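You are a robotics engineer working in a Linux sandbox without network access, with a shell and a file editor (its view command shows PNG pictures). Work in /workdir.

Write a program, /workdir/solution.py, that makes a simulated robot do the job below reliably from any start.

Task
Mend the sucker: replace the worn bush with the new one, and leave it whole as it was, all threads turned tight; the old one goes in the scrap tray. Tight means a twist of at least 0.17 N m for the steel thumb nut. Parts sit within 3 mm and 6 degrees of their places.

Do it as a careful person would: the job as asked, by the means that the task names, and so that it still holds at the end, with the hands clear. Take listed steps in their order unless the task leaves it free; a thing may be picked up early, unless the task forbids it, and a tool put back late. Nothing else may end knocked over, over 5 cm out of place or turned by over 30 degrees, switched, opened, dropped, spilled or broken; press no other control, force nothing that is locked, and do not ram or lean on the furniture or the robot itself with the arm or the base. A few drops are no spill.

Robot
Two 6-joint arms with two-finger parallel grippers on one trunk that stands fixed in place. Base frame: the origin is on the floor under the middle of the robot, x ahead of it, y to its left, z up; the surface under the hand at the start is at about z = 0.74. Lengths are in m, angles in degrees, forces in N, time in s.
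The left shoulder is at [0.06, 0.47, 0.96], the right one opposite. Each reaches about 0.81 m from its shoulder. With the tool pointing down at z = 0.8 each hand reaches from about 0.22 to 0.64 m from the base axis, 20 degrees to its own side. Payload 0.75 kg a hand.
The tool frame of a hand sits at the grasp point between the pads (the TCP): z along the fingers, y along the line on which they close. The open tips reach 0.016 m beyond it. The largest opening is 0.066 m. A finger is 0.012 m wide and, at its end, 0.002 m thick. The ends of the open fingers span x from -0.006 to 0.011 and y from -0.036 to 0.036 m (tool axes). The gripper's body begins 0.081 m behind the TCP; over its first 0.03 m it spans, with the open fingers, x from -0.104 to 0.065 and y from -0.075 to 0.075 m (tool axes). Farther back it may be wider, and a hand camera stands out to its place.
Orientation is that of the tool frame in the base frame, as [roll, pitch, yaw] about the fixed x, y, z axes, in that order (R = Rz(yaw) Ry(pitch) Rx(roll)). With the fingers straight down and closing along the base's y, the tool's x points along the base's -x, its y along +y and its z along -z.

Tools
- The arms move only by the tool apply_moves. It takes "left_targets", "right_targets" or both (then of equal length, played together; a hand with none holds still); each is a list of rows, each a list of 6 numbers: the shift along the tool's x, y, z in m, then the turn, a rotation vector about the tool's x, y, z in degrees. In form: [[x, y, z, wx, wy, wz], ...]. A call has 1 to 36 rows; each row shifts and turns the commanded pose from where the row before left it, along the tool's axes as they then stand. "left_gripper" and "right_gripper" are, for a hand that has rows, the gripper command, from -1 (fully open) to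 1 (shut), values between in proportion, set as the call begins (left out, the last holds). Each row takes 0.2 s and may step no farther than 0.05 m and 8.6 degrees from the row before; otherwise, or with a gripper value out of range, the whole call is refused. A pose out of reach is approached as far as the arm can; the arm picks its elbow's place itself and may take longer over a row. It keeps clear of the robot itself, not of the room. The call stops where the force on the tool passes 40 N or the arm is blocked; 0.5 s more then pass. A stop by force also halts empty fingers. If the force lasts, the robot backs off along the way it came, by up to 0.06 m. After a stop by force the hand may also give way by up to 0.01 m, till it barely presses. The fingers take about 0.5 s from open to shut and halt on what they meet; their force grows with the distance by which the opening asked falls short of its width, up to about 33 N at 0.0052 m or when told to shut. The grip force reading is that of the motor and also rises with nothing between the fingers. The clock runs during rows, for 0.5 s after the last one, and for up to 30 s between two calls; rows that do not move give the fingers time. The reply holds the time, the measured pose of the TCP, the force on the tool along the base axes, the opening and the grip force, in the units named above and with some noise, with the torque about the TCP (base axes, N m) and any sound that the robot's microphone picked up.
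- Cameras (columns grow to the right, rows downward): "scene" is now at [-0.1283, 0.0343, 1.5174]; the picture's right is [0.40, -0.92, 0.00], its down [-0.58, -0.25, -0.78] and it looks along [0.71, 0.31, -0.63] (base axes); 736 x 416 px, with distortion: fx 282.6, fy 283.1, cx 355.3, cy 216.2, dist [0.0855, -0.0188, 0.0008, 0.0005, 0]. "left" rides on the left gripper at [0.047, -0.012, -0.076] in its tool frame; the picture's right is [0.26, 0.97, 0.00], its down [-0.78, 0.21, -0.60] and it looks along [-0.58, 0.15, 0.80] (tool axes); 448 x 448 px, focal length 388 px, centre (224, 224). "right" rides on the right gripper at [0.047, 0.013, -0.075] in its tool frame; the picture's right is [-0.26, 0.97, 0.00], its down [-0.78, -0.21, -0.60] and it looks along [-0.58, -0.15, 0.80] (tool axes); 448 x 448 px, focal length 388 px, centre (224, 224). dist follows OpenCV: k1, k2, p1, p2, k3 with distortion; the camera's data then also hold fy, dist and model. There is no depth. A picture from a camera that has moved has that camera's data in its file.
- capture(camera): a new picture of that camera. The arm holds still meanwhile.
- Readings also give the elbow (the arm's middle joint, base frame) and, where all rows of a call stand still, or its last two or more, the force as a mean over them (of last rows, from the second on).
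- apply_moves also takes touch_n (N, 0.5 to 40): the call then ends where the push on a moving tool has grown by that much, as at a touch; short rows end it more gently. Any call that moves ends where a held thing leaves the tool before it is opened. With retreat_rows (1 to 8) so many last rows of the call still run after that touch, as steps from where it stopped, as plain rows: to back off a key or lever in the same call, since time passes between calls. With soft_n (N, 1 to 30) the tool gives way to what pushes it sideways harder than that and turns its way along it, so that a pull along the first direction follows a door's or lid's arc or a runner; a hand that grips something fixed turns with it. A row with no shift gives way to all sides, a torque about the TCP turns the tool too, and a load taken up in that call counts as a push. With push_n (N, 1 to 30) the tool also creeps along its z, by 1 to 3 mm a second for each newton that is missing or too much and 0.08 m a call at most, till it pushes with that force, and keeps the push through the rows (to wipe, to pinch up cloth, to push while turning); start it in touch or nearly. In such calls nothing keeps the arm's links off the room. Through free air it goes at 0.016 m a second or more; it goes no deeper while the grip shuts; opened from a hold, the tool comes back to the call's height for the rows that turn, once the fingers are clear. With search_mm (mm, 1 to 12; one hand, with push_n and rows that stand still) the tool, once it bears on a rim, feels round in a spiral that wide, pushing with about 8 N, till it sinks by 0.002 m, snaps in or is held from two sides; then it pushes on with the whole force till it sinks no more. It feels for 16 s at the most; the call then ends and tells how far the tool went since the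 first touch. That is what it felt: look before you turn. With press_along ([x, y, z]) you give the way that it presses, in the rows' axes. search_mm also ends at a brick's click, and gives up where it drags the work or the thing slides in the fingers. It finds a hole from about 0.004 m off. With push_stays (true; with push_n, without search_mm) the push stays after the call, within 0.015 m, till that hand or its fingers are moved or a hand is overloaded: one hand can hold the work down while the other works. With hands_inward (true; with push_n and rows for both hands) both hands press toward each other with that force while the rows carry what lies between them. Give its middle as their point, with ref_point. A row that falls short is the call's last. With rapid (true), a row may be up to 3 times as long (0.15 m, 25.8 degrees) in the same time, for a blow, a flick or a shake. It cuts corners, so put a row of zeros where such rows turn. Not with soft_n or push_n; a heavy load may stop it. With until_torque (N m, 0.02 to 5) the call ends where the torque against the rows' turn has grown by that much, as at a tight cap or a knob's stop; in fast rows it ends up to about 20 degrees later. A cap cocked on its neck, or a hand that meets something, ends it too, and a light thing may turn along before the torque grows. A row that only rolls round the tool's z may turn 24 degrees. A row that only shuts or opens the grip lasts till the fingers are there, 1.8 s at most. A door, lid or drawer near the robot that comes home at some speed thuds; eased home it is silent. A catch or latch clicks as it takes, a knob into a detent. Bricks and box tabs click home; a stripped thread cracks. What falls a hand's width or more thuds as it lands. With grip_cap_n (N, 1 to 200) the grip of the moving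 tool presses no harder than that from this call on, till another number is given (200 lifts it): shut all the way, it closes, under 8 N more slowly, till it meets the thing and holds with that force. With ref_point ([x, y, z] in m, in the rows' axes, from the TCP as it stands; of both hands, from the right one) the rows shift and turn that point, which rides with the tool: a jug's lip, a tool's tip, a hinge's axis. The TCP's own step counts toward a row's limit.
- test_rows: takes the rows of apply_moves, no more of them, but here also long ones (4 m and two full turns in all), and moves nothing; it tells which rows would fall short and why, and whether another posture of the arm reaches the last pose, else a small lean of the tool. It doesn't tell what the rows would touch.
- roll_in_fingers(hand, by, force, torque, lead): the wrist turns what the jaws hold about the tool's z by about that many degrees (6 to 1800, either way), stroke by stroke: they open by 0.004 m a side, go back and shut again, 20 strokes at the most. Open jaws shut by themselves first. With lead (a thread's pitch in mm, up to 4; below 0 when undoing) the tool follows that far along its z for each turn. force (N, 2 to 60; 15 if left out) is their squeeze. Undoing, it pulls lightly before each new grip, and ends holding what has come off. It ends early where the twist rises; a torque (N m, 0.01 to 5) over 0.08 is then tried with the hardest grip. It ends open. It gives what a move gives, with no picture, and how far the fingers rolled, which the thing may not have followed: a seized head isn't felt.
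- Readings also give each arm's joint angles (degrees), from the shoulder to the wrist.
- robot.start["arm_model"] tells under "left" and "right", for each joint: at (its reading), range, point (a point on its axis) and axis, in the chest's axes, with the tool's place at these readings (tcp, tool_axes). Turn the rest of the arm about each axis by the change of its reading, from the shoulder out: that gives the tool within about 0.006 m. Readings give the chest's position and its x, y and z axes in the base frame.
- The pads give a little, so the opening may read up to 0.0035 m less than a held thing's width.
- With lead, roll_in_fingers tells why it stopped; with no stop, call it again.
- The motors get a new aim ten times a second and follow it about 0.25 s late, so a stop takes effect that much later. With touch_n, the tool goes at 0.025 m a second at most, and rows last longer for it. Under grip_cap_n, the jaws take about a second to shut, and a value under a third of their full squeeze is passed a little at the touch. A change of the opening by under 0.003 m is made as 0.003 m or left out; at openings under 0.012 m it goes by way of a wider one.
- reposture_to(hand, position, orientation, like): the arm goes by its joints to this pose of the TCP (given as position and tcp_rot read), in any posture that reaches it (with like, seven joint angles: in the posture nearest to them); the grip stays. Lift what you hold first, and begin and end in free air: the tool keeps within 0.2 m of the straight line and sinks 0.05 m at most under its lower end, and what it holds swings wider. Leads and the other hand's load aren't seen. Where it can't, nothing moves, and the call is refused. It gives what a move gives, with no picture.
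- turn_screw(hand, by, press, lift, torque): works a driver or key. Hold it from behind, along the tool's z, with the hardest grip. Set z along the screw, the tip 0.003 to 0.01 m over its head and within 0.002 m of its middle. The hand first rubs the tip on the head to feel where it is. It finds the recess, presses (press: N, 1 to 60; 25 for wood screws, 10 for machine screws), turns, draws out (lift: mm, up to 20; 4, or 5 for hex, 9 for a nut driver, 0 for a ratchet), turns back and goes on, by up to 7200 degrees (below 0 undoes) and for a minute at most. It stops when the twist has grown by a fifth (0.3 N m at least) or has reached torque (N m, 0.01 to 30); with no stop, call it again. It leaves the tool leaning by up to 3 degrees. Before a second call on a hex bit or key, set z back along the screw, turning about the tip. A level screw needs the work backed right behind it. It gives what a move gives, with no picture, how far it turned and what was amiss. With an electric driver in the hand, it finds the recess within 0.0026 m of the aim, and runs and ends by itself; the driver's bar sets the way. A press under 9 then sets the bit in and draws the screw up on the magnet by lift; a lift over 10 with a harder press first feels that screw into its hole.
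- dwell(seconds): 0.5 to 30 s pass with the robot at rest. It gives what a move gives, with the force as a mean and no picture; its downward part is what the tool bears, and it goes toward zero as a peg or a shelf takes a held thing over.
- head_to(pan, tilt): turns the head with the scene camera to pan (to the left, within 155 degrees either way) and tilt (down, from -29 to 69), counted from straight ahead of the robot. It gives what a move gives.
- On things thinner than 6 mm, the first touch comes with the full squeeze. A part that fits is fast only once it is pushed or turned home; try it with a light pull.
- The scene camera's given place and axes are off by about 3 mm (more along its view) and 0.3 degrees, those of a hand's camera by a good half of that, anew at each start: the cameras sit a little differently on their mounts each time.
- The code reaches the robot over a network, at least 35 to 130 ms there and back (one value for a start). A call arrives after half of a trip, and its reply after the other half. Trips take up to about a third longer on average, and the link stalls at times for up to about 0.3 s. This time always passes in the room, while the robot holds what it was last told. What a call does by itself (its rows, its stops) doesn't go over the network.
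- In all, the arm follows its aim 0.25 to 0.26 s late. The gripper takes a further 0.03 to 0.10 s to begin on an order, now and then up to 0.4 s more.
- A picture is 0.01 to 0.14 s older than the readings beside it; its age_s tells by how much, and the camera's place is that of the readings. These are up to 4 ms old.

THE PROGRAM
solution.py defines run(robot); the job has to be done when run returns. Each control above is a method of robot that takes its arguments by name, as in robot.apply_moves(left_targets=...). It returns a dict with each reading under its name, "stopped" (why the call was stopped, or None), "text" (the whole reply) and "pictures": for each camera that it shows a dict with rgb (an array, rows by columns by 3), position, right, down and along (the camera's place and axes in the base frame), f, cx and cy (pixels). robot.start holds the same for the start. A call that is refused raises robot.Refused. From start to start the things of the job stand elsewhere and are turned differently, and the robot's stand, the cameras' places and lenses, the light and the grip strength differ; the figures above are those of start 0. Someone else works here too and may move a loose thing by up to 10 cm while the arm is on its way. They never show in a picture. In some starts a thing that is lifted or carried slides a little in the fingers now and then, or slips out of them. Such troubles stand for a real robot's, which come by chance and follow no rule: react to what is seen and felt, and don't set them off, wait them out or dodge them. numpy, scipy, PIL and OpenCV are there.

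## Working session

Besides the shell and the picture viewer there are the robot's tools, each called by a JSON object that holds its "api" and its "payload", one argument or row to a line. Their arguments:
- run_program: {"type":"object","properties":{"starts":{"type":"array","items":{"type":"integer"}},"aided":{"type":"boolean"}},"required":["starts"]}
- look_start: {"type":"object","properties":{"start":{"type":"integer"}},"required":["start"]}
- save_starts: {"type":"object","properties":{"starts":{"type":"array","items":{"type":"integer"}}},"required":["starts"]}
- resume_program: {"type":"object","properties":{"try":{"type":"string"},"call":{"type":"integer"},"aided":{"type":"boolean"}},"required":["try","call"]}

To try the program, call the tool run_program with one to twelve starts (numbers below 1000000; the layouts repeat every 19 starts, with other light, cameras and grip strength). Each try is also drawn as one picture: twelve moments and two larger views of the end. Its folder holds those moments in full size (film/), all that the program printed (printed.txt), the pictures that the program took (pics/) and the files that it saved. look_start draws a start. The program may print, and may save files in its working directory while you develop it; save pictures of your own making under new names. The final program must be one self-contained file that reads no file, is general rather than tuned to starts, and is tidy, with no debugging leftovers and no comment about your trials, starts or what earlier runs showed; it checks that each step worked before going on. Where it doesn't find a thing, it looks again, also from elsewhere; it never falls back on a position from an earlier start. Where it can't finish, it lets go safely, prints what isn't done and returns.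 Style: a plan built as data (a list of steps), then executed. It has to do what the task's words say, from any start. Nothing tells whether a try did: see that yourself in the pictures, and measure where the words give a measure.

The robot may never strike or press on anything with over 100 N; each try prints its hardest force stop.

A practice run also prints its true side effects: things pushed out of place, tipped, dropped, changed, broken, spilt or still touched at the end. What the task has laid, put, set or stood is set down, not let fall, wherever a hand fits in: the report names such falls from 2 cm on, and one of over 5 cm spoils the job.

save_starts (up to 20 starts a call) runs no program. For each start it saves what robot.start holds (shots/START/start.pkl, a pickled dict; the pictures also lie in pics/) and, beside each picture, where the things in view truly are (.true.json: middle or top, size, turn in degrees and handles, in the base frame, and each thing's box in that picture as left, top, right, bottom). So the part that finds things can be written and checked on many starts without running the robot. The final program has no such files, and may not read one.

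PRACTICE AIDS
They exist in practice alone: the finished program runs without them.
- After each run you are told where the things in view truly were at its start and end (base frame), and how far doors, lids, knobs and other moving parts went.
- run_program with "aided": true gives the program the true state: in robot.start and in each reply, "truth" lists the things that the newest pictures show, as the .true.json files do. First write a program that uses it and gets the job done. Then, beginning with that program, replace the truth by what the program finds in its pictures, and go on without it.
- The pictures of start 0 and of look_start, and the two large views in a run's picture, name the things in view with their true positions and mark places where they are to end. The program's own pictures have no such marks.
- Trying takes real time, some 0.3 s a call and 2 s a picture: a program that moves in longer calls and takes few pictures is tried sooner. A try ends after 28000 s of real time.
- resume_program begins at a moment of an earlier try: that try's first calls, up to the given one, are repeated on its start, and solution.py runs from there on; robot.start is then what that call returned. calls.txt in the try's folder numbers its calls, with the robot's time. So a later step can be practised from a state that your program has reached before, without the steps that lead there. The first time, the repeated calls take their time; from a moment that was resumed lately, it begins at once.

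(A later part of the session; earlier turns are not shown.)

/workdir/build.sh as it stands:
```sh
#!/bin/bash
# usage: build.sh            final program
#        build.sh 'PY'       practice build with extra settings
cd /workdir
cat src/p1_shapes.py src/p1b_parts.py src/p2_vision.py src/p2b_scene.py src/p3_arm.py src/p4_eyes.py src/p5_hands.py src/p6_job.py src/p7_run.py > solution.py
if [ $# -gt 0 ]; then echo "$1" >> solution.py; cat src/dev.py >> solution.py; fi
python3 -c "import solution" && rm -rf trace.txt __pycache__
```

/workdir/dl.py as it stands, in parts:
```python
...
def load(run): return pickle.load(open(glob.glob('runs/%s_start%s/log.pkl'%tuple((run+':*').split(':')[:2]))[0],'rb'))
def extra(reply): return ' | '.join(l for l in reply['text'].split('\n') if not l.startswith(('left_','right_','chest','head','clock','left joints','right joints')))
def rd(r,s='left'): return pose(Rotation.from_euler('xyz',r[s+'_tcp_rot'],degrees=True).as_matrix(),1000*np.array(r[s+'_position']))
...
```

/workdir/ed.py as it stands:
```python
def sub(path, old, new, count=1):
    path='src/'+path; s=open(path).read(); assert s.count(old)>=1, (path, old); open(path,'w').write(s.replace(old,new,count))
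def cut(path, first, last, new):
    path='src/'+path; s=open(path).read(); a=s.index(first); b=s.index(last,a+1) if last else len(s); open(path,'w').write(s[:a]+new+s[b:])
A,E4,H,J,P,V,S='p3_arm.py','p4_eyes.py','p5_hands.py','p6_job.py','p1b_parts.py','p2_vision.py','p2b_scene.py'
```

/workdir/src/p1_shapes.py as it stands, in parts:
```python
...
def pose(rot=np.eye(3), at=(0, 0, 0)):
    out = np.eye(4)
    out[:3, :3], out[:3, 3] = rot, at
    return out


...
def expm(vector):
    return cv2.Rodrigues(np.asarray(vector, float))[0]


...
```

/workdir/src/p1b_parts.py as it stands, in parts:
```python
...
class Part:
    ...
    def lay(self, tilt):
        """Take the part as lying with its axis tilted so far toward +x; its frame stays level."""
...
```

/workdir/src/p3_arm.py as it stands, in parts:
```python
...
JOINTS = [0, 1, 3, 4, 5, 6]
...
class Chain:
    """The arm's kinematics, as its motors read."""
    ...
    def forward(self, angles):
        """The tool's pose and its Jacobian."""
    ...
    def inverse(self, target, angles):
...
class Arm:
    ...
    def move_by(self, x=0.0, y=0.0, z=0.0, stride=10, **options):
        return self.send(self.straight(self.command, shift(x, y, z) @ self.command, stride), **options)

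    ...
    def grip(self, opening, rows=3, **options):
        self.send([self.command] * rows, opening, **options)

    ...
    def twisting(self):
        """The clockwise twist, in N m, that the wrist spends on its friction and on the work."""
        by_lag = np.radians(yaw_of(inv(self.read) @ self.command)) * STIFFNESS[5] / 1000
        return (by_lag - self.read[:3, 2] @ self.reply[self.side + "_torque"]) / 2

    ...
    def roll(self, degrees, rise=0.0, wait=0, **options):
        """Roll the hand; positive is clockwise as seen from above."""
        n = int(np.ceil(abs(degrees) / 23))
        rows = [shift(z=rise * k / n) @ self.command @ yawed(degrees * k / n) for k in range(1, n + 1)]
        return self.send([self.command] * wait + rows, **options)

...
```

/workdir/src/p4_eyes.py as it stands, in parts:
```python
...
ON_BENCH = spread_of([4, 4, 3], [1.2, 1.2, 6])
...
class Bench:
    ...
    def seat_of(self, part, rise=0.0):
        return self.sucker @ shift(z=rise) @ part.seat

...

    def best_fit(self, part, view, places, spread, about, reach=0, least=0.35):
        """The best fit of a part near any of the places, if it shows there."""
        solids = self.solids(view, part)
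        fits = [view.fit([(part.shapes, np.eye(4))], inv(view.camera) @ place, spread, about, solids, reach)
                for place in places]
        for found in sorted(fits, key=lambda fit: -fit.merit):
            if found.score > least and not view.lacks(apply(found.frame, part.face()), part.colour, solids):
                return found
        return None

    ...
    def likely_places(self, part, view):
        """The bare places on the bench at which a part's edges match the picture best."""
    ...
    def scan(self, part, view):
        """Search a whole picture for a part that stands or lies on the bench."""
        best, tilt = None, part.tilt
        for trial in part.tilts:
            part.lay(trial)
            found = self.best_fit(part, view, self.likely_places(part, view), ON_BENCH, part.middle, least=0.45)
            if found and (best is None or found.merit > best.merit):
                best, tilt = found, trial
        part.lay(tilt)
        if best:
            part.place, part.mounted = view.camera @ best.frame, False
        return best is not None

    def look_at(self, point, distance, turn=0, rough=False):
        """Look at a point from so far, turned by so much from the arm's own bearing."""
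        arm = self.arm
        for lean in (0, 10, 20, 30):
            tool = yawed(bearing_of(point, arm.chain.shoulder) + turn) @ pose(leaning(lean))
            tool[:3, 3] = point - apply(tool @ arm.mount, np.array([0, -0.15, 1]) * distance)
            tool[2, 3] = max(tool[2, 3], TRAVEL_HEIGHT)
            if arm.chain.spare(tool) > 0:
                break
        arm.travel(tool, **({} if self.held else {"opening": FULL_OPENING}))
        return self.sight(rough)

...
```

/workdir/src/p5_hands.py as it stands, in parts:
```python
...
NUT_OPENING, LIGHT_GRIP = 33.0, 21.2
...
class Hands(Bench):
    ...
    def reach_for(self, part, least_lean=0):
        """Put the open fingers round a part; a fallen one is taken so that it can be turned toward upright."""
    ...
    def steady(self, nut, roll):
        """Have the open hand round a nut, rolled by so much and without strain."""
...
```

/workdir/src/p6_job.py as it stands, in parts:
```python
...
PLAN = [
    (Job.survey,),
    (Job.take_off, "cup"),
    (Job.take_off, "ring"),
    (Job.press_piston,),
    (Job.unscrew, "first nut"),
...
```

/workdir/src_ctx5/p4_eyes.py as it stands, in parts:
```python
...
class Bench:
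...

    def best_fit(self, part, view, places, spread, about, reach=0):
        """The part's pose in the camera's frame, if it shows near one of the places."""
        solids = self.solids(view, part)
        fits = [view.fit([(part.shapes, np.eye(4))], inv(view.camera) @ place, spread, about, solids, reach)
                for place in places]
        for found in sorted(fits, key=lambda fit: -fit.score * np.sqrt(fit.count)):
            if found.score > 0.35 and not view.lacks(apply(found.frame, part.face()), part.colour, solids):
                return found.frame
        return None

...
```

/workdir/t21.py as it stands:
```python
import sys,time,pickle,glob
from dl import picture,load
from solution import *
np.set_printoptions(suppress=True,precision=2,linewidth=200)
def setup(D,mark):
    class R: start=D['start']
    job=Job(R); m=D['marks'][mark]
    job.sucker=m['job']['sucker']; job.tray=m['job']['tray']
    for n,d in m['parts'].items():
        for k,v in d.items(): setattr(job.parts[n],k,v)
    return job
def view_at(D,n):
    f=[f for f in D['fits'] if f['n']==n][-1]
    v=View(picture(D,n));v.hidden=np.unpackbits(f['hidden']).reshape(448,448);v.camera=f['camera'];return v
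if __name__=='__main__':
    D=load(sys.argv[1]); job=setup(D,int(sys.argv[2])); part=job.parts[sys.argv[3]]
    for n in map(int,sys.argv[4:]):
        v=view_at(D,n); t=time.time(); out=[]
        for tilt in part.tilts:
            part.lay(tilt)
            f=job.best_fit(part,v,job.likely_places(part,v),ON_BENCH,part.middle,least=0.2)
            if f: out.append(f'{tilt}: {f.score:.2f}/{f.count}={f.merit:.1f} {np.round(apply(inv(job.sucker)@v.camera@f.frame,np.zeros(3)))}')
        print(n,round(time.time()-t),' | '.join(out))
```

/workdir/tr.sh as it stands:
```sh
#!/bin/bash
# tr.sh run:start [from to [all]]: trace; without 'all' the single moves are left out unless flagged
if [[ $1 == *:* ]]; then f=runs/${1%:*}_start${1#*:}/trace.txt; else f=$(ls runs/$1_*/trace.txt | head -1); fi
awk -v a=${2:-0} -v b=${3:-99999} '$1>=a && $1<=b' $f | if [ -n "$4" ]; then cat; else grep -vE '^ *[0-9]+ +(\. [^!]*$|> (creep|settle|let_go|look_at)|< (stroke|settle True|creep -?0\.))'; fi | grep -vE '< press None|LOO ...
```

View /workdir/v/a.png

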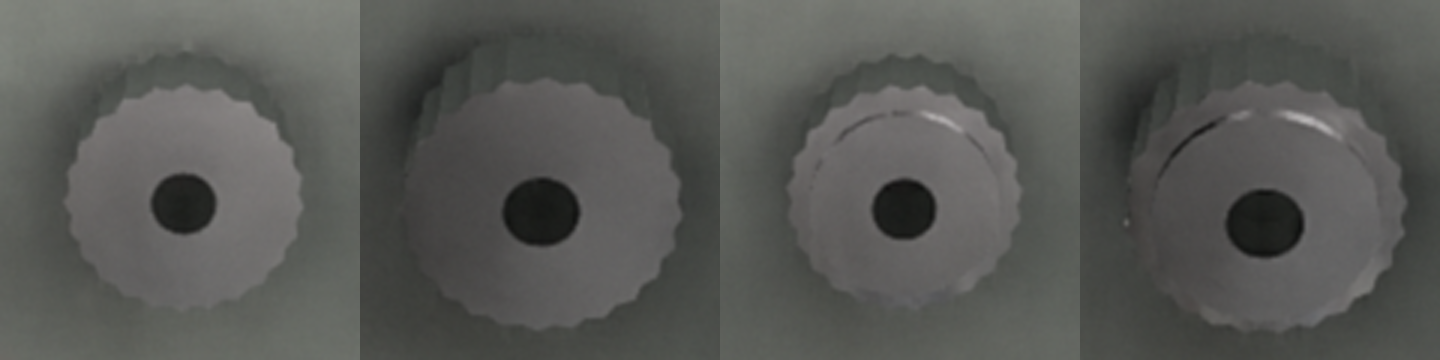

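```bash
cd /workdir && python3 - <<'E'
from ed import *
cut(E4,'''        best, tilt = None, part.tilt''','''    def look_at(''','''        options, tilt = [], part.tilt
        for trial in part.tilts:
            part.lay(trial)
            found = self.best_fit(part, view, self.likely_places(part, view), ON_BENCH, part.middle)
            if found and found.score > 0.4 and found.count > 60:
                options.append((found.score * found.count ** 0.8, trial, view.camera @ found.frame))
        if options:
            _, tilt, part.place = max(options, key=lambda option: option[0])
            part.mounted = False
        part.lay(tilt)
        return bool(options)

''')
sub(E4,'reach=0, least=0.35):','reach=0):'); sub(E4,'found.score > least and','found.score > 0.35 and')
E
./build.sh 'TRIES=4'
```

```text
(no output)
```

{"api": "run_program", "payload": {
  "starts": [0,3,17,7],
  "aided": true
}}

```text
start 0: the program ran to its end; ended at 1197 s after 902 calls; force stops 0; side effects: none; picture: runs/033_start0/film.png
truly, at the start (base frame, m): sucker piston middle [0.509, 0.255, 0.802], turned -45.0 degrees; new bush middle [0.333, 0.271, 0.755], turned 20.0 degrees; blue cover plate middle [0.509, 0.255, 0.804], turned -45.0 degrees; white spacer ring middle [0.509, 0.255, 0.832], turned -45.0 degrees; steel thumb nut middle [0.477, 0.286, 0.814], turned -45.0 degrees; steel thumb nut middle [0.541, 0.223, 0.814], turned -45.0 degrees; red sucker cup middle [0.509, 0.255, 0.847], turned -45.0 degrees; worn bush middle [0.509, 0.255, 0.793], turned -45.0 degrees; scrap tray top [0.516, -0.134, 0.744], turned -56.0 degrees; scrap tray middle [0.516, -0.134, 0.752], turned -56.0 degrees
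truly, at the end (base frame, m): sucker piston middle [0.51, 0.254, 0.803], turned -54.0 degrees; new bush middle [0.51, 0.254, 0.793], turned 37.0 degrees; blue cover plate middle [0.51, 0.254, 0.804], turned -45.0 degrees; white spacer ring middle [0.511, 0.254, 0.832], turned -75.0 degrees; steel thumb nut middle [0.477, 0.286, 0.814], turned 56.0 degrees; steel thumb nut middle [0.541, 0.223, 0.814], turned 128.0 degrees; red sucker cup middle [0.511, 0.254, 0.848], turned -44.0 degrees; worn bush middle [0.519, -0.13, 0.759], turned -100.0 degrees; scrap tray top [0.516, -0.134, 0.744], turned -56.0 degrees; scrap tray middle [0.516, -0.134, 0.752], turned -56.0 degrees
[309] unscrew second nut: the second nut does not come off its thread
The sucker is mended, and the worn bush is in the scrap tray.

calls 902 pictures 98 real 997 clock 1197.3

start 3: the program ran to its end; ended at 648 s after 483 calls; force stops 4, the hardest at 40 N; side effects: none; picture: runs/033_start3/film.png
truly, at the start (base frame, m): sucker piston middle [0.54, 0.12, 0.802], turned -90.0 degrees; new bush middle [0.574, 0.238, 0.755], turned -24.0 degrees; blue cover plate middle [0.54, 0.12, 0.804], turned -90.0 degrees; white spacer ring middle [0.54, 0.12, 0.832], turned -90.0 degrees; steel thumb nut middle [0.54, 0.165, 0.814], turned -90.0 degrees; steel thumb nut middle [0.54, 0.075, 0.814], turned -90.0 degrees; red sucker cup middle [0.54, 0.12, 0.847], turned -90.0 degrees; worn bush middle [0.54, 0.12, 0.793], turned -90.0 degrees; scrap tray top [0.27, -0.16, 0.744], turned -101.0 degrees; scrap tray middle [0.27, -0.16, 0.752], turned -101.0 degrees
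truly, at the end (base frame, m): sucker piston middle [0.54, 0.12, 0.803], turned -91.0 degrees; new bush middle [0.574, 0.238, 0.755], turned -24.0 degrees; blue cover plate middle [0.539, 0.12, 0.804], turned -90.0 degrees; white spacer ring middle [0.407, 0.134, 0.746], turned -68.0 degrees; steel thumb nut middle [0.479, 0.251, 0.746], turned 76.0 degrees; steel thumb nut middle [0.54, 0.075, 0.82], turned -130.0 degrees; red sucker cup middle [0.433, 0.199, 0.748], turned -90.0 degrees; worn bush middle [0.54, 0.12, 0.793], turned -90.0 degrees; scrap tray top [0.27, -0.16, 0.744], turned -101.0 degrees; scrap tray middle [0.27, -0.16, 0.752], turned -101.0 degrees
[372] unscrew second nut: the part has left the fingers
[396] take off plate: the plate does not come off
[420] take off plate: the plate does not come off
[444] take off plate: the plate does not come off
[476] take off plate: the plate does not come off
Not done: take off plate, scrap worn bush, press piston, put on new bush, put on plate, screw on second nut, screw on first nut, put on ring, snap on cup, stand clear

calls 483 pictures 32 real 548 clock 647.6

start 17: the program ran to its end; ended at 1666 s after 1026 calls; force stops 0; side effects: none; picture: runs/033_start17/film.png
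truly, at the start (base frame, m): new bush middle [0.621, 0.075, 0.755], turned 72.0 degrees; blue cover plate middle [0.54, 0.17, 0.804], turned -90.0 degrees; steel thumb nut middle [0.54, 0.215, 0.814], turned -90.0 degrees; steel thumb nut middle [0.54, 0.125, 0.814], turned -90.0 degrees; red sucker cup middle [0.54, 0.17, 0.847], turned -90.0 degrees; scrap tray top [0.487, 0.043, 0.744], turned -56.0 degrees; scrap tray middle [0.487, 0.043, 0.752], turned -56.0 degrees
truly, at the end (base frame, m): sucker piston middle [0.541, 0.17, 0.803], turned -90.0 degrees; new bush middle [0.54, 0.169, 0.793], turned 75.0 degrees; blue cover plate middle [0.541, 0.169, 0.804], turned -90.0 degrees; white spacer ring middle [0.541, 0.17, 0.832], turned -179.0 degrees; steel thumb nut middle [0.54, 0.215, 0.814], turned 11.0 degrees; steel thumb nut middle [0.54, 0.125, 0.814], turned 26.0 degrees; red sucker cup middle [0.554, 0.19, 0.816], turned 44.0 degrees; worn bush middle [0.492, 0.04, 0.759], turned -93.0 degrees; scrap tray top [0.487, 0.043, 0.744], turned -56.0 degrees; scrap tray middle [0.487, 0.043, 0.752], turned -56.0 degrees
[268] unscrew second nut: the part has left the fingers
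[918] snap on cup: the cup is not on its pin
[950] snap on cup: the fingers could not be put round the cup
[989] snap on cup: the fingers could not be put round the cup
[1022] snap on cup: the fingers could not be put round the cup
Not done: snap on cup, stand clear

calls 1026 pictures 133 real 1402 clock 1665.6

start 7: the program ran to its end; ended at 926 s after 653 calls; force stops 1, the hardest at 40 N; side effects: none; picture: runs/033_start7/film.png
truly, at the start (base frame, m): sucker piston middle [0.54, 0.17, 0.802], turned -90.0 degrees; blue cover plate middle [0.54, 0.17, 0.804], turned -90.0 degrees; white spacer ring middle [0.54, 0.17, 0.832], turned -90.0 degrees; steel thumb nut middle [0.54, 0.215, 0.814], turned -90.0 degrees; steel thumb nut middle [0.54, 0.125, 0.814], turned -90.0 degrees; red sucker cup middle [0.54, 0.17, 0.847], turned -90.0 degrees; worn bush middle [0.54, 0.17, 0.793], turned -90.0 degrees; scrap tray top [0.27, -0.11, 0.744], turned -101.0 degrees; scrap tray middle [0.27, -0.11, 0.752], turned -101.0 degrees
truly, at the end (base frame, m): sucker piston middle [0.543, 0.173, 0.803], turned -90.0 degrees; new bush middle [0.596, 0.139, 0.755], turned 74.0 degrees; blue cover plate middle [0.432, 0.411, 0.744], turned -8.0 degrees; white spacer ring middle [0.469, 0.295, 0.746], turned -78.0 degrees; steel thumb nut middle [0.408, 0.169, 0.746], turned 61.0 degrees; steel thumb nut middle [0.397, 0.301, 0.746], turned 122.0 degrees; red sucker cup middle [0.426, 0.24, 0.748], turned -90.0 degrees; worn bush middle [0.274, -0.107, 0.759], turned -118.0 degrees; scrap tray top [0.27, -0.11, 0.744], turned -101.0 degrees; scrap tray middle [0.27, -0.11, 0.752], turned -101.0 degrees
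[38] take off cup: the cup does not come off
[501] put on new bush: the fingers could not be put round the new bush
[551] put on new bush: the fingers could not be put round the new bush
[599] put on new bush: the fingers could not be put round the new bush
[649] put on new bush: the fingers could not be put round the new bush
Not done: put on new bush, put on plate, screw on second nut, screw on first nut, put on ring, snap on cup, stand clear

calls 653 pictures 80 real 763 clock 926.0
```

```bash
cd /workdir && ./tr.sh 033:3 195 380 | cut -c1-135 | grep -v "< sight" | head -90
```

```text
245 < creep 1.33
264 < creep 1.80
268 < creep 1.45
273 < creep 1.76
281 < creep 1.15
292 < creep -3.51
314 > draw_off second nut
323 < creep 7.71
329 < creep 1.68
337 < creep -3.29
346 > draw_off second nut
350 < creep 7.51
361 > draw_off second nut
370 < creep 1.08
370 > park
370 < free_spot @[-78.6 -177.1 0]
370 > set_down @[-78.6 -177.1 0]
370 < stance (-41.95,12)
372 < set_down RAISED Slip the part has left the fingers
372 < park RAISED Slip the part has left the fingers
372 STEP RAISED the part has left the fingers
372 > recover
375 > retrieve second nut
375 > search second nut
377 < scan second nut True REST 90 0.64/98 foot [12.8 92 -2.1] mid [12.7 92.1] tilt 0.6 | true [45 0] foot 74 tilt 0
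377 ##### unscrew second nut
377 == 6 @call 377 clock 523.8
377 ##### take_off plate
377 > reach_for plate 0
377 < stance (-89.32,15)
379 < locate plate True 0.79/149 foot [0 0 60.5] mid [0 0] tilt 0.2 | true [0 1] foot 60 tilt 0
```

```bash
cd /workdir && ./tr.sh 033:3 310 373 all | sed -E 's/ lag \[[^]]*\]//; s/ Tz [^ ]+//' | cut -c1-120 | head -100
```

```text
310 pads [44.3 -0.7 82.8] hd -25 eff -1.4 w 23.4 g 10 F [-13 10 0] tw -0.13 
310 < stroke 30 -30 rose -0.2 rise 6.0
311 pads [44.2 0.9 82] hd -84 eff -1.2 w 33.3 g 0 F [0 -1 -1] tw 0.07 
312 pads [44.2 -0.8 82.2] hd -55 eff -2.4 w 23.0 g 8 F [-7 5 0] tw -0.10 
312 < stroke 30 0 rose 0.2 rise 6.0
313 pads [44.2 -0.8 82.2] hd -55 eff -2.4 w 22.2 g 32 F [-9 6 -1] tw -0.08 
314 > draw_off second nut
314 > creep @[43.8 -1 102.8] force=6 stride=4 wiggle=0 near=2
315 foot [45 -0.1 74.2] hd -55 eff 6.4 w 22.2 g 32 F [6 -5 -7] tw -0.02 
316 foot [45.2 -0.5 74.9] hd -55 eff 15.7 w 22.2 g 32 F [0 1 -22] tw -0.00 
317 foot [45.1 -0.4 74.6] hd -55 eff 0.1 w 22.2 g 32 F [-10 7 -11] tw -0.00 
318 foot [45.2 -0.1 74.6] hd -55 eff 9.4 w 22.2 g 32 F [18 -15 -9] tw -0.00 
319 foot [45.1 -0.4 74.9] hd -55 eff 18.8 w 22.2 g 32 F [-6 4 -22] tw -0.04 
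320 foot [45.2 -0.3 74.8] hd -55 eff 2.6 w 22.2 g 32 F [4 -4 -9] tw 0.04 
321 foot [45.1 -0.4 74.9] hd -55 eff 12.7 w 22.2 g 32 F [3 -1 -14] tw 0.02 
322 foot [45.1 -0.3 74.9] hd -55 eff 13.2 w 22.2 g 32 F [16 -12 -14] tw 0.00 
323 foot [45.1 -0.4 74.9] hd -55 eff 14.2 w 22.2 g 32 F [1 -1 -17] tw 0.00 
323 < creep 7.71
323 > creep @[43.8 -1 94.3] force=1 near=1.50
323 < creep 0.79
325 pads [44.3 0.3 83.3] hd -85 eff -1.2 w 33.3 g 0 F [3 -3 -0] tw 0.00 
326 pads [44.8 0 83.3] hd -24 eff -1.5 w 23.4 g 10 F [-1 0 0] tw -0.01 
326 < stroke 30 -30 rose 0.0 rise 6.0
327 pads [44 1.4 84.9] hd -84 eff -1.8 w 33.3 g 0 F [-12 9 -1] tw 0.07 
327 > creep @[44.6 -0.3 93.8] force=2 stride=2 near=2
328 pads [44.7 2.4 83.8] hd -85 eff -5.1 w 33.3 g 0 F [5 -4 3] tw 0.04 
329 pads [43.4 2.6 83.3] hd -85 eff -6.7 w 33.3 g 0 F [1 0 3] tw 0.02 
329 < creep 1.68
329 > settle @[44.6 -0.3 93.8] tries=4
330 pads [43 0.7 81.3] hd -85 eff -7.2 w 33.3 g 0 F [-8 6 3] tw -0.03 
332 pads [43.7 -2.1 79.7] hd -25 eff -0.9 w 23.4 g 12 F [-12 8 -1] tw -0.03 
332 < stroke 30 -30 rose -0.4 rise 6.0
333 pads [44.8 -0.6 82.9] hd -85 eff -2.3 w 33.4 g 0 F [-7 5 -1] tw -0.01 
334 pads [44.8 0 83.3] hd -25 eff -2.3 w 23.5 g 9 F [17 -13 5] tw -0.09 
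334 < stroke 30 -30 rose 0.4 rise 6.0
335 pads [44.1 2 84.4] hd -84 eff -2.2 w 33.4 g 0 F [2 -2 -0] tw 0.04 
335 > creep @[44.6 -0.3 93.8] force=2 stride=2 near=2
336 pads [43.7 1.1 84] hd -85 eff -6.8 w 33.4 g 0 F [-9 6 2] tw 0.03 
337 pads [41.3 -0.3 78.4] hd -85 eff -4.9 w 33.4 g 0 F [-17 14 1] tw 0.06 
337 < creep -3.29
337 > settle @[44.6 -0.3 93.8] tries=4
338 pads [42.7 0.8 78.8] hd -85 eff -5.2 w 33.4 g 0 F [-20 16 -1] tw -0.02 
339 pads [45.2 1.3 77.7] hd -85 eff -4.8 w 33.4 g 0 F [2 -1 1] tw -0.02 
340 > creep @[44.6 -0.3 93.8] force=2 stride=2 near=2
341 pads [46.1 1.2 78] hd -85 eff 5.1 w 33.4 g 0 F [12 -10 -5] tw 0.03 
342 pads [46.2 1.5 82] hd -85 eff 5.6 w 33.4 g 0 F [-4 1 -7] tw 0.03 
342 < creep -0.32
342 > settle @[44.6 -0.3 93.8] tries=4
344 pads [45.6 0.4 81.6] hd -55 eff -0.6 w 22.9 g 10 F [18 -12 2] tw -0.02 
344 < stroke 30 0 rose 1.0 rise 6.0
345 pads [45.4 0.1 81.8] hd -55 eff -1.7 w 22.2 g 31 F [-15 9 -0] tw -0.04 
346 > draw_off second nut
346 > creep @[45.1 -0.1 102.3] force=6 stride=4 wiggle=0 near=2
347 foot [45 -0.1 74.2] hd -55 eff 6.4 w 22.2 g 31 F [11 -9 -7] tw -0.01 
348 foot [45.2 -0.4 75.2] hd -55 eff 15.7 w 22.2 g 32 F [17 -13 -14] tw 0.01 
349 foot [45.1 -0.4 75.2] hd -55 eff 16.0 w 22.2 g 32 F [4 -2 -17] tw -0.00 
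350 foot [45.1 -0.3 75.1] hd -55 eff 10.1 w 22.2 g 31 F [-1 1 -14] tw -0.01 
350 < creep 7.51
350 > creep @[45.1 -0.1 93.8] force=1 near=1.50
350 < creep 0.99
352 pads [44.3 0.7 80] hd -85 eff 1.5 w 33.3 g 0 F [0 0 -4] tw 0.05 
353 pads [44.7 -0.8 79.8] hd -25 eff 1.2 w 23.7 g 10 F [8 -6 -0] tw -0.07 
353 < stroke 30 -30 rose -0.2 rise 6.0
354 pads [44.9 0 80.3] hd -84 eff 1.3 w 33.6 g 0 F [8 -6 -1] tw 0.06 
355 pads [44.6 -0.9 81] hd -24 eff 0.7 w 23.7 g 13 F [-13 9 -0] tw -0.06 
355 < stroke 30 -30 rose 0.7 rise 6.0
356 pads [44.7 0.9 80.9] hd -85 eff 0.9 w 33.6 g 0 F [15 -12 -1] tw 0.02 
357 pads [44.8 0 80.4] hd -24 eff 0.5 w 23.5 g 12 F [22 -17 1] tw -0.07 
357 < stroke 30 -30 rose -0.5 rise 6.0
358 pads [43.7 1.4 81.4] hd -84 eff 0.0 w 33.4 g 0 F [7 -5 -1] tw 0.07 
359 pads [44.6 -0.4 80.9] hd -55 eff -0.2 w 22.9 g 8 F [6 -5 -1] tw -0.10 
359 < stroke 30 0 rose -0.5 rise 6.0
360 pads [44.5 -0.7 81] hd -55 eff -0.2 w 22.2 g 31 F [-12 10 0] tw -0.05 
361 > draw_off second nut
361 > creep @[44.3 -0.8 101.5] force=6 stride=4 wiggle=0 near=2
362 foot [44.9 -0.5 74.4] hd -55 eff 6.5 w 22.2 g 31 F [-5 4 -12] tw 0.01 
363 foot [44.7 -0.4 75.4] hd -55 eff 11.8 w 22.4 g 31 F [10 -8 -11] tw -0.00 
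364 foot [44.5 -1.2 76.5] hd -55 eff 18.1 w 22.6 g 32 F [-24 19 -25] tw 0.05 
365 foot [44.8 -0.4 77.3] hd -55 eff -6.0 w 22.2 g 32 F [9 -6 4] tw 0.01 
366 foot [44.8 -0.6 77.5] hd -55 eff 1.8 w 22.2 g 31 F [-4 5 -6] tw -0.00 
367 foot [44.7 -0.9 77.8] hd -55 eff 10.9 w 22.2 g 31 F [-7 6 -17] tw 0.01 
368 foot [44.8 -0.5 77.5] hd -55 eff 5.7 w 22.2 g 31 F [18 -14 -5] tw 0.04 
369 foot [44.5 -1 79.6] hd -55 eff 14.2 w 22.9 g 33 F [-26 21 -23] tw 0.02 
370 foot [45 -0.2 81.5] hd -55 eff -3.9 w 22.2 g 31 F [18 -14 17] tw 0.01 
370 < creep 1.08
370 > park
370 < free_spot @[-78.6 -177.1 0]
370 > set_down @[-78.6 -177.1 0]
370 < stance (-41.95,12)
372 foot [34.3 -10.4 103.5] hd -54 eff 0.5 w 0.0 g 26 F [16 -11 1] tw 0.02 
372 < set_down RAISED Slip the part has left the fingers
372 < park RAISED Slip the part has left the fingers
372 STEP RAISED the part has left the fingers
372 > recover
```

```bash
cd /workdir && cat > t22.py <<'E'
from dl import *
def series(run,side='left'):
    D=load(run);ch=Chain(D['start'],side);c=rd(D['start']);out=[]
    for n,name,kw,r in D['log']:
        if name=='reposture_to' and kw['hand']==side:
            c=pose(Rotation.from_euler('xyz',kw['orientation'],degrees=True).as_matrix(),1000*np.array(kw['position']))
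        for row in kw.get(side+'_targets',[]): c=c@pose(expm(np.radians(row[3:])),1000*np.array(row[:3]))
        if side+'_ft_force' not in r or name=='capture': continue
        q=ch.inverse(rd(r),np.radians(r[side+'_joint angles'])[JOINTS]);J=ch.forward(q)[1]
        w=np.r_[r[side+'_ft_force'],1000*np.array(r[side+'_torque'])]
        out.append((n,name[0]=='r',np.degrees(ch.inverse(c,q)-q),-J.T@w/1000,np.degrees(q),J[2,1],w))
    return out
if __name__=='__main__':
    S=series(sys.argv[1]);a,b=int(sys.argv[2]),int(sys.argv[3])
    L=np.array([s[2] for s in S]);T=np.array([s[3] for s in S])
    for j in range(6):
        ok=np.abs(L[:,j])<5
        p=np.polyfit(L[ok,j],T[ok,j],1);print(j,'Nm/deg',p,'K',np.degrees(p[0]),'res',np.std(T[ok,j]-np.polyval(p,L[ok,j])),'sd',T[ok,j].std())
    for s in S:
        if a<=s[0]<=b: print(s[0],'R' if s[1] else ' ',np.round(s[2][:5],1),np.round(s[3][:5],1),'eff',round(s[3][1]/s[5]*1000,1),'Fz',s[6][2],'q',np.round(s[4][1:3],1))
E
python3 t22.py 033:3 360 371; python3 t22.py 033:0 0 0
```

```text
0 Nm/deg [0.74 0.1 ] K 42.577680247624954 res 0.4561712182759694 sd 0.4876086594718531
1 Nm/deg [2.92 3.72] K 167.27816192646583 res 2.332801637240578 sd 3.522462585793423
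2 Nm/deg [3.29 2.06] K 188.5967089429231 res 2.859282023390442 sd 3.235457808566009
3 Nm/deg [ 0.63 -0.03] K 36.06777565376932 res 0.22311795392489822 sd 0.2729467693455886
4 Nm/deg [1.97 0.59] K 113.13896898752743 res 2.04685165896069 sd 2.1109589222113923
5 Nm/deg [0.09 0.01] K 5.099464994906781 res 0.046756393945806975 sd 0.06487966488899337
360   [-0.  -1.5 -0.6  0.1 -0. ] [ 0.1 -1.6 -3.5  0.2 -2.8] eff 2.5 Fz 0.2 q [56.3 43.2]
361 R [ 0.  -1.5 -0.4 -0.   0.1] [0.7 2.6 4.7 0.  3.5] eff -4.2 Fz 0.8 q [56.3 43.3]
362   [-0.  -2.4 -1.2  0.4  0.2] [ 0.  -7.9 -5.2  0.3 -1.3] eff 12.7 Fz -12.1 q [56.2 43.3]
363   [ 0.1 -3.1 -1.5  0.4 -0.1] [-0.  -5.7 -1.   0.3  1.7] eff 9.2 Fz -11.3 q [56.2 43.1]
364   [ 0.1 -3.9 -2.3  0.6 -0.4] [ -0.5 -19.3 -15.8   0.5  -6.8] eff 31.1 Fz -25.4 q [56.1 43.2]
365   [ 0.1 -0.7 -0.3 -0.3  0.6] [ 0.7  4.1  4.2 -0.   2.4] eff -6.5 Fz 4.2 q [56.  43.2]
366   [ 0.  -1.7 -1.1  0.2  0.3] [ 0.7 -4.2 -3.4  0.4 -1.4] eff 6.7 Fz -5.6 q [56.  43.1]
367   [ 0.1 -3.  -1.9  0.4 -0.1] [ -0.1 -11.5  -7.8   0.4  -2.3] eff 18.6 Fz -17.0 q [56. 43.]
368   [ 0.1 -2.3 -1.4  0.2  0.2] [ 0.6 -0.7  3.4  0.1  3.8] eff 1.1 Fz -4.9 q [56.1 43. ]
369   [ 0.1 -3.4 -2.2  0.5 -0.5] [ -0.1 -17.9 -15.4   0.6  -7.1] eff 28.8 Fz -22.9 q [55.9 42.9]
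370   [-0.  -1.  -0.5  0.2  0.2] [ 0.3 13.2 11.  -0.4  4.8] eff -21.3 Fz 17.4 q [55.9 42.6]
371   [  3.5 -30.9  80.5  -2.2 -55.6] [0.5 2.8 4.1 0.  3.1] eff -4.5 Fz 2.2 q [56.3 37.2]
0 Nm/deg [0.96 0.01] K 54.840997174793436 res 0.28699990236681633 sd 0.31778283138122837
1 Nm/deg [3.21 3.35] K 184.08875565324163 res 1.5839192756707694 sd 2.803449090188349
2 Nm/deg [4.14 1.93] K 237.00779972859442 res 1.9744570719146317 sd 2.4985784004976512
3 Nm/deg [ 0.46 -0.01] K 26.55717932925875 res 0.14605271459501484 sd 0.15779923060367765
4 Nm/deg [0.91 0.21] K 52.14951724550704 res 1.2211788349072206 sd 1.2435718452515407
5 Nm/deg [ 0.08 -0.  ] K 4.674412104975461 res 0.04848756227993751 sd 0.05959329026837763
```

```bash
cd /workdir && cat > nuts.py <<'E'
from dl import *
D=load(sys.argv[1]);last=None
for n,name,kw,r in D['log']:
    if name=='capture' and r.get('truth') and int(sys.argv[2])<=n<=int(sys.argv[3]):
        s=[(round(t['centre'][1]*1000),round(t['foot_top_z'][0]*1000-740),t['yaw'],t['tilt']) for t in r['truth'] if 'nut' in t['name'] and 'centre' in t and t['foot_top_z'][0]>.79]
        if s!=last: print(n,s)
        last=s
E
python3 nuts.py 033:0 0 420; ./tr.sh 033:0 80 400 | grep -E "stroke|draw_off|creep|stance|RAISED" | awk '{ if ($3=="stroke") printf "%s(%s)", "s", $7; else print }' | cut -c1-260 | head -50; grep -c stroke runs/033_start0/trace.txt
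```

```text
4 [(286, 68, -45.0, 0), (223, 68, -45.0, 0)]
162 [(223, 68, -45.0, 0)]
314 [(223, 72, -91.0, 0)]
350 []
87 < stance (-44.56,0)
141 < creep 1.61
158 > draw_off first nut
160 < creep -1.97
160 < stance (-38.58,0)
167 < creep 4.27
171 < stance (-44.56,0)
177 < creep -1.08
238 > draw_off second nut
256 < creep 6.92
257 < creep 1.27
268 > draw_off second nut
272 < creep 7.97
283 > draw_off second nut
289 < creep 8.36
300 > draw_off second nut
308 < creep 8.00
309 STEP RAISED the second nut does not come off its thread
312 < stance (-44.56,0)
346 > draw_off second nut
348 < creep 1.39
348 < stance (-8.14,0)
355 < creep 3.40
359 < stance (-44.56,0)
367 > draw_off plate
373 < creep -4.32
373 < stance (3.38,0)
379 < creep 4.56
383 < stance (-52.71,39)
383 < stance (-24.56,0)
396 > draw_off worn bush
128
```

```bash
cd /workdir && ./tr.sh 033:0 172 238 all | grep " pads " | sed -E 's/ lag \[[^]]*\]//; s/ eff [^ ]+//; s/ F \[[^]]*\]//; s/pads//' | awk '$8<28' | paste - - | cut -c1-150; echo; ./tr.sh 033:0 90 158 all | grep " pads " | sed -E 's/ lag \[[^]]*\]//; s/ eff [^ ]+//; s/ F \[[^]]*\]//; s/pads//' | awk '$8<28' | paste - - | cut -c1-150 | head -6;  ./tr.sh 033:0 312 346 all | grep " pads " | sed -E 's/ lag \[[^]]*\]//; s/ eff [^ ]+//; s/ F \[[^]]*\]//; s/pads//' | awk '$8<28' | paste - - | cut -c1-150
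```

```text
179  [44.8 0 73.7] hd -27 w 22.4 g 33 Tz -0.33 tw -0.36 	181  [44.8 0 74] hd -27 w 22.4 g 33 Tz -0.42 tw -0.41 
184  [44.3 -0.4 74.3] hd 0 w 22.7 g 13 Tz -0.18 tw -0.18 	186  [44.4 -0.5 73.8] hd -1 w 23.0 g 14 Tz -0.12 tw -0.14 
188  [42.1 -2.7 73.4] hd 0 w 22.7 g 10 Tz -0.12 tw -0.14 	190  [44.2 -0.4 74] hd 0 w 23.0 g 13 Tz -0.02 tw -0.09 
192  [43.9 -0.7 74.5] hd 0 w 23.0 g 13 Tz -0.13 tw -0.13 	195  [43.2 -1.9 74.2] hd 0 w 22.7 g 11 Tz -0.14 tw -0.14 
197  [43.7 -1.1 75] hd 0 w 23.0 g 14 Tz -0.1 tw -0.12 	199  [44 -0.7 75.4] hd 0 w 23.0 g 14 Tz -0.06 tw -0.10 
201  [43.4 -1.8 74.2] hd 0 w 22.7 g 10 Tz -0.07 tw -0.09 	203  [42.4 -2.4 74.7] hd 0 w 22.7 g 10 Tz -0.11 tw -0.12 
206  [43.5 -1.3 74.9] hd 0 w 23.2 g 13 Tz -0.06 tw -0.09 	208  [43.4 -1.6 75.3] hd 0 w 23.0 g 10 Tz 0.01 tw -0.02 
210  [43.9 -1.1 75.2] hd 0 w 23.2 g 13 Tz -0.06 tw -0.12 	212  [42.4 -2.4 75.2] hd 0 w 23.0 g 12 Tz -0.12 tw -0.09 
214  [44.7 -0.3 76.6] hd 0 w 23.2 g 14 Tz -0.07 tw -0.09 	217  [44 -0.6 76.8] hd 0 w 23.2 g 14 Tz -0.04 tw -0.09 
219  [43.8 -0.9 76.5] hd -1 w 23.5 g 13 Tz -0.08 tw -0.12 	221  [44.3 -0.5 76.5] hd -1 w 23.5 g 14 Tz -0.07 tw -0.14 
223  [44.4 -0.2 77.1] hd -1 w 23.5 g 13 Tz -0.11 tw -0.16 	225  [44 -0.8 77.1] hd 0 w 22.7 g 12 Tz -0.09 tw -0.07 
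228  [43.8 -0.9 77.2] hd 0 w 22.7 g 10 Tz -0.07 tw -0.06 	230  [43.6 -1.5 77.5] hd 0 w 22.7 g 10 Tz -0.02 tw -0.02 
232  [43.7 -1.2 77.7] hd 0 w 22.7 g 9 Tz 0.03 tw -0.03 	234  [43.6 -1.4 77.7] hd 0 w 22.7 g 10 Tz -0.04 tw -0.05 
236  [42.9 -0.2 77.8] hd -45 w 22.7 g 9 Tz 0.06 tw -0.03 	237  [43 -0.2 77.8] hd -45 w 22.1 g 31 Tz 0.04 tw -0.01 

96  [-46.7 -0.5 73.4] hd -25 w 22.4 g 34 Tz -0.12 tw -0.12 	98  [-46.7 -0.5 73.4] hd -25 w 22.7 g 33 Tz -0.06 tw -0.07 
100  [-46.6 -1.3 73.5] hd 0 w 23.2 g 12 Tz 0.0 tw -0.03 	103  [-46.2 -1 73.8] hd 0 w 23.2 g 12 Tz -0.12 tw -0.11 
105  [-46.6 -1.3 73.8] hd 0 w 23.2 g 13 Tz -0.01 tw -0.03 	107  [-46.4 -1.2 74] hd 0 w 23.2 g 12 Tz -0.1 tw -0.11 
109  [-46.9 -1.4 74.4] hd 0 w 23.2 g 12 Tz 0.0 tw -0.05 	111  [-46.8 -1.4 74.4] hd 0 w 23.2 g 13 Tz 0.04 tw -0.02 
114  [-46.7 -1.2 74.5] hd 0 w 23.2 g 12 Tz -0.06 tw -0.09 	116  [-46.5 -1.1 74.4] hd 0 w 23.2 g 12 Tz -0.11 tw -0.11 
118  [-46.6 -1.2 74.4] hd 0 w 23.2 g 12 Tz -0.03 tw -0.05 	120  [-46.9 -1.5 74.6] hd 0 w 23.2 g 12 Tz 0.05 tw -0.00 
320  [44.1 -0.3 77.6] hd -25 w 22.7 g 33 Tz 0.0 tw -0.06 	322  [44.7 -0.4 77.4] hd -25 w 22.4 g 33 Tz -0.04 tw -0.07 
324  [44.8 -0.3 77.7] hd 0 w 22.7 g 12 Tz -0.04 tw -0.03 	327  [43.2 -1.6 77.2] hd 0 w 22.7 g 10 Tz -0.01 tw -0.04 
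329  [43.7 -1.4 76.9] hd 0 w 22.7 g 9 Tz -0.02 tw -0.04 	331  [43.5 -1.4 77.2] hd 0 w 22.7 g 10 Tz 0.02 tw -0.06 
333  [43.2 -1.6 77.6] hd 0 w 22.7 g 10 Tz -0.08 tw -0.07 	335  [43.6 -1.2 77.8] hd 0 w 22.7 g 10 Tz -0.01 tw -0.04 
338  [43.5 -1.3 77.9] hd 0 w 22.7 g 10 Tz 0.01 tw -0.04 	340  [43.6 -1.5 78.8] hd 0 w 22.7 g 10 Tz 0.06 tw 0.00 
342  [44.2 -1.3 78.7] hd 0 w 22.7 g 10 Tz -0.02 tw -0.03 	344  [43.8 -0.7 79] hd -45 w 22.7 g 10 Tz -0.03 tw -0.05 
345  [43.6 -0.7 79.4] hd -45 w 22.4 g 32 Tz -0.03 tw -0.01 	
```

```bash
cd /workdir && python3 - <<'E'
from dl import *
for run,ns in (('033:3',(371,)),('033:17',(267,))):
    D=load(run)
    for n,name,kw,r in D['log']:
        if n in ns: print(n,name,len(kw.get('left_targets',[])),extra(r)[:300])
E
./tr.sh 033:17 236 275 all | sed -E 's/ lag \[[^]]*\]//; s/ Tz [^ ]+//' | cut -c1-120 | grep -vE "^[0-9]+ (>|<) (creep|settle|stroke)" | tail -42; python3 nuts.py 033:17 0 420
```

```text
371 apply_moves 33 stopped in row 4 (left hand): the held thing left the tool; the commanded pose is now the measured one
267 apply_moves 2 stopped in row 1 (left hand): the held thing left the tool; the commanded pose is now the measured one
240 pads [44.8 -0.4 78.9] hd -25 eff -0.1 w 23.6 g 13 F [7 -4 0] tw -0.10 
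241 pads [44 0.2 79] hd -85 eff 0.6 w 33.5 g 0 F [-6 4 -5] tw 0.02 
242 pads [45.2 0.5 79.8] hd -26 eff 0.4 w 23.6 g 13 F [14 -9 0] tw -0.14 
244 pads [43.6 1.1 80.6] hd -85 eff 0.9 w 33.5 g 0 F [-1 1 -1] tw 0.03 
245 pads [44.9 -0.5 80.1] hd -26 eff 0.6 w 23.6 g 13 F [7 -4 0] tw -0.17 
246 pads [44 1.2 79.8] hd -85 eff 0.5 w 33.5 g 0 F [14 -8 -0] tw 0.00 
247 pads [44.8 -0.2 79.2] hd -25 eff 0.3 w 23.4 g 12 F [1 0 0] tw -0.09 
248 pads [43.7 1.2 80.2] hd -85 eff 0.8 w 33.5 g 0 F [2 -1 -3] tw 0.07 
249 pads [44.7 -0.4 79.8] hd -26 eff -0.1 w 23.6 g 12 F [-4 2 1] tw -0.14 
250 pads [44.2 1.3 80.1] hd -85 eff 0.4 w 33.5 g 0 F [10 -7 -1] tw 0.03 
251 pads [44.9 -0.2 79.9] hd -26 eff 0.5 w 23.6 g 13 F [4 -3 -1] tw -0.13 
252 pads [43.5 0.2 79.8] hd -85 eff 0.6 w 33.5 g 0 F [-8 6 -2] tw 0.05 
253 pads [44.8 -0.7 79.9] hd -25 eff 0.2 w 23.6 g 13 F [-5 4 0] tw -0.11 
254 pads [43.9 0.8 80.7] hd -85 eff -0.0 w 33.5 g 0 F [3 -1 -2] tw 0.04 
255 pads [44.8 -0.5 80.8] hd -25 eff 0.1 w 23.2 g 12 F [1 0 0] tw -0.15 
257 pads [43 0.8 80.5] hd -85 eff 0.5 w 33.3 g 0 F [-3 2 -2] tw 0.07 
258 pads [45 0.3 80.9] hd -26 eff 0.6 w 23.6 g 13 F [3 -2 0] tw -0.14 
259 pads [43.8 0.8 80.7] hd -85 eff 0.5 w 33.3 g 0 F [0 1 -2] tw 0.03 
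260 pads [44.6 -0.8 80.6] hd -25 eff 0.0 w 23.2 g 11 F [3 -1 -0] tw -0.09 
261 pads [43.5 0.4 81] hd -85 eff 0.4 w 33.3 g 0 F [-2 1 -2] tw 0.04 
262 pads [44.7 -0.5 81.1] hd -55 eff 1.2 w 23.2 g 11 F [5 -4 0] tw -0.08 
263 pads [44.7 -0.5 81.1] hd -55 eff 1.2 w 22.7 g 31 F [8 -5 0] tw -0.04 
264 > draw_off second nut
265 foot [45.1 -0.5 74.4] hd -55 eff 7.0 w 22.7 g 32 F [-13 8 -11] tw -0.03 
266 foot [45 -0.6 76.8] hd -55 eff 14.2 w 22.9 g 33 F [-18 12 -8] tw 0.03 
268 foot [51.2 3.5 90.9] hd -55 eff -0.4 w 0.0 g 24 F [7 -3 -1] tw 0.02 
268 < draw_off RAISED Slip the part has left the fingers
268 STEP RAISED the part has left the fingers
268 > recover
270 pads [50.3 3.3 97.8] hd -55 eff 0.1 w 14.9 g 0 F [4 -3 -2] tw 0.03 
271 pads [49.1 3.1 145.2] hd -55 eff 6.8 w 14.9 g 0 F [2 -2 -6] tw 0.03 
271 > retrieve second nut
271 > look_at [542.67 128.5 808.1] 150
272 pads [32.8 -22.7 153.1] hd -35 eff -9.6 w 66.1 g 0 F [-20 14 -2] tw -0.00 
273 < sight 0.59/680 corr [-0.3 0.1 0.4] [0.1 -0.1 -0]
273 < locate second nut True 0.74/111 foot [45 0.2 68.1] mid [45 0.1] tilt 0.7 | true [45 0] foot 68 tilt 0
273 ##### unscrew second nut
273 > reach_for second nut
273 < stance (-54.78,9)
274 pads [45 -2.2 99.5] hd -55 eff -4.9 w 39.1 g 0 F [6 -4 3] tw 0.00 
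275 < sight 0.60/216 corr [0.2 0 -0.1] [0 0 0.1]
275 < locate second nut True 0.50/111 foot [45.3 0 68.3] mid [45.2 -0] tilt 0.6 | true [45 0] foot 68 tilt 0
4 [(215, 68, -90.0, 0), (125, 68, -90.0, 0)]
159 [(125, 68, -90.0, 0)]
273 [(125, 68, -86.0, 0)]
372 []
```

```bash
cd /workdir && f() { ./tr.sh $1 $2 $3 all | grep " pads " | sed -E 's/ lag \[[^]]*\]//; s/ eff [^ ]+//; s/ F \[[^]]*\]//; s/pads//' | awk '$8<28' | head -$4| paste - - | cut -c1-150; echo; }; f 033:17 175 220 4; f 033:17 276 330 4; f 033:17 85 130 2; f 033:3 195 260 4; f 033:3 100 160 2; f 033:7 100 160 2;  f 033:7 200 260 4; for s in 1 4 7 9 13; do grep -E "^ *[0-9]+ +\. pads" runs/029_start$s/trace.txt | awk '{for(i=1;i<=NF;i++){if($i=="w")w=$(i+1); if($i=="tw")t=$(i+1)}; if(w>21&&w<24.5&&t<-0.17) printf "%s:%s ",$1,t}'; echo; done
```

```text
180  [45.7 0.3 75.4] hd -38 w 22.7 g 33 Tz -0.36 tw -0.39 	182  [44.9 -0.4 75.1] hd -38 w 22.9 g 33 Tz -0.43 tw -0.45 
184  [44.7 -0.3 75.3] hd -26 w 23.8 g 13 Tz -0.12 tw -0.15 	186  [44.7 -0.8 75.6] hd -25 w 23.8 g 13 Tz -0.05 tw -0.11 

283  [44.8 -0.6 74.9] hd -36 w 22.7 g 33 Tz -0.01 tw -0.09 	285  [44.8 -0.7 75.5] hd -36 w 22.7 g 34 Tz -0.03 tw -0.10 
288  [45 -0.5 76.7] hd -25 w 23.2 g 10 Tz -0.07 tw -0.09 	290  [45.2 0 76.7] hd -25 w 23.2 g 9 Tz -0.04 tw -0.05 

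85  [0.5 0.8 98.5] hd -33 w 22.7 g 0 Tz 0.02 tw 0.03 	86  [-1.2 -1.2 116.8] hd -33 w 22.7 g 0 Tz 0.05 tw 0.02 

199  [44.4 -0.9 76.9] hd -25 w 23.8 g 13 Tz -0.11 tw -0.11 	201  [44.9 0 77.5] hd -25 w 23.8 g 13 Tz -0.11 tw -0.16 
208  [44.8 -0.3 76.1] hd -25 w 23.8 g 12 Tz -0.11 tw -0.15 	212  [44.4 -1.1 76.1] hd -25 w 23.8 g 13 Tz -0.07 tw -0.14 

104  [-46 -0.3 75.6] hd -65 w 22.2 g 33 Tz 0.01 tw -0.04 	106  [-45.3 -0.4 76] hd -65 w 22.7 g 33 Tz -0.06 tw -0.09 

100  [1.6 0.7 119] hd -33 w 22.4 g 0 Tz 0.02 tw 0.02 	101  [1.5 0.9 117.5] hd -33 w 22.4 g 0 Tz 0.0 tw 0.01 

216  [45 0.1 75.8] hd -46 w 22.4 g 34 Tz -0.36 tw -0.33 	218  [44.8 -0.6 75.1] hd -43 w 22.8 g 33 Tz -0.39 tw -0.41 
227  [45 0.1 76] hd -28 w 23.5 g 15 Tz -0.1 tw -0.16 	229  [44.7 -0.1 76.2] hd -26 w 23.5 g 14 Tz 0.0 tw -0.09 
```

```bash
cd /workdir && grep "== " runs/033_start17/trace.txt | awk '{printf "%s@%s ",$3,$5}'; echo; grep "== " runs/033_start7/trace.txt | awk '{printf "%s@%s ",$3,$5}'; echo; grep "== " runs/033_start0/trace.txt | awk '{printf "%s@%s ",$3,$5}'; echo
cat > src/e4.py <<'E'
RESUME=("033_start17",4)
def probe(job, name):
    nut, arm = job.parts[name], job.arm
    job.reach_for(nut); nut.place = job.seat_of(nut)
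    for k in range(2):
        job.steady(nut, 28); arm.grip(0); out = []
        for _ in range(14):
            arm.roll(-4); out.append(f'{arm.twisting():.2f}/{arm.width:.1f}')
        r = job.robot.capture(camera='left')
        print(name, ' '.join(out), [t['yaw'] for t in r['truth'] if 'nut' in t['name'] and 'centre' in t])
    arm.grip(NUT_OPENING); arm.move_by(z=30)
PLAN[4:] = [(probe, 'second nut'), (probe, 'first nut')]
E
./build.sh "$(cat src/e4.py)"
```

```text
0@0 1@11 2@37 3@63 4@88 5@168 6@381 7@408 8@454 9@456 10@543 11@587 12@730 13@853 14@892 end@1026 
0@0 1@16 2@67 3@92 4@116 5@197 6@376 7@401 8@441 9@443 end@653 
0@0 1@11 2@37 3@65 4@87 5@171 6@359 7@383 8@463 9@465 10@528 11@575 12@694 13@797 14@834 15@899 end@902 
```

{"api": "resume_program", "payload": {
  "try": "033_start17",
  "call": 88,
  "aided": true
}}

```text
start 17: the program ran to its end; ended at 199 s after 95 calls; force stops 0; side effects: none; picture: runs/034_start17/film.png
truly, at the start (base frame, m): new bush middle [0.621, 0.075, 0.755], turned 72.0 degrees; blue cover plate middle [0.54, 0.17, 0.804], turned -90.0 degrees; steel thumb nut middle [0.54, 0.215, 0.814], turned -90.0 degrees; steel thumb nut middle [0.54, 0.125, 0.814], turned -90.0 degrees; red sucker cup middle [0.54, 0.17, 0.847], turned -90.0 degrees; scrap tray top [0.487, 0.043, 0.744], turned -56.0 degrees; scrap tray middle [0.487, 0.043, 0.752], turned -56.0 degrees
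truly, at the end (base frame, m): sucker piston middle [0.54, 0.17, 0.803], turned -91.0 degrees; new bush middle [0.621, 0.075, 0.755], turned 72.0 degrees; blue cover plate middle [0.54, 0.17, 0.804], turned -90.0 degrees; white spacer ring middle [0.408, 0.175, 0.746], turned -115.0 degrees; steel thumb nut middle [0.54, 0.215, 0.814], turned 20.0 degrees; steel thumb nut middle [0.54, 0.125, 0.814], turned 16.0 degrees; red sucker cup middle [0.435, 0.239, 0.748], turned -89.0 degrees; worn bush middle [0.54, 0.17, 0.793], turned -90.0 degrees; scrap tray top [0.487, 0.043, 0.744], turned -56.0 degrees; scrap tray middle [0.487, 0.043, 0.752], turned -56.0 degrees; leaflet middle [0.889, 0.232, 0.873], turned -84.0 degrees
second nut -0.12/23.0 -0.18/22.9 -0.15/22.7 -0.08/22.7 -0.07/22.5 -0.04/22.5 -0.04/22.3 -0.05/22.3 -0.06/22.3 -0.10/22.3 -0.11/22.3 -0.10/22.3 -0.05/22.3 -0.05/22.3 [-90.0, -44.0]
second nut -0.04/22.9 -0.02/22.7 -0.06/22.7 -0.03/22.5 -0.05/22.3 -0.05/22.3 -0.05/22.3 -0.10/22.3 -0.07/22.3 -0.17/22.3 -0.13/22.5 -0.16/22.5 -0.15/22.5 -0.09/22.7 [-90.0, 16.0]
first nut -0.16/22.9 -0.08/22.9 -0.05/22.9 -0.05/22.9 -0.05/22.9 -0.05/22.9 -0.02/22.9 -0.02/22.9 -0.03/22.9 -0.04/22.9 -0.08/22.9 -0.04/22.9 -0.05/22.9 -0.05/22.9 [-35.0, 16.0]
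first nut -0.04/22.7 -0.07/22.7 -0.04/22.7 -0.01/22.7 -0.01/22.7 -0.03/22.7 -0.03/22.7 -0.03/22.7 -0.05/22.7 -0.04/22.7 -0.02/22.7 -0.04/22.7 -0.01/22.7 0.00/22.7 [20.0, 16.0]
The sucker is mended, and the worn bush is in the scrap tray.

calls 183 pictures 8 real 97 clock 198.9
```

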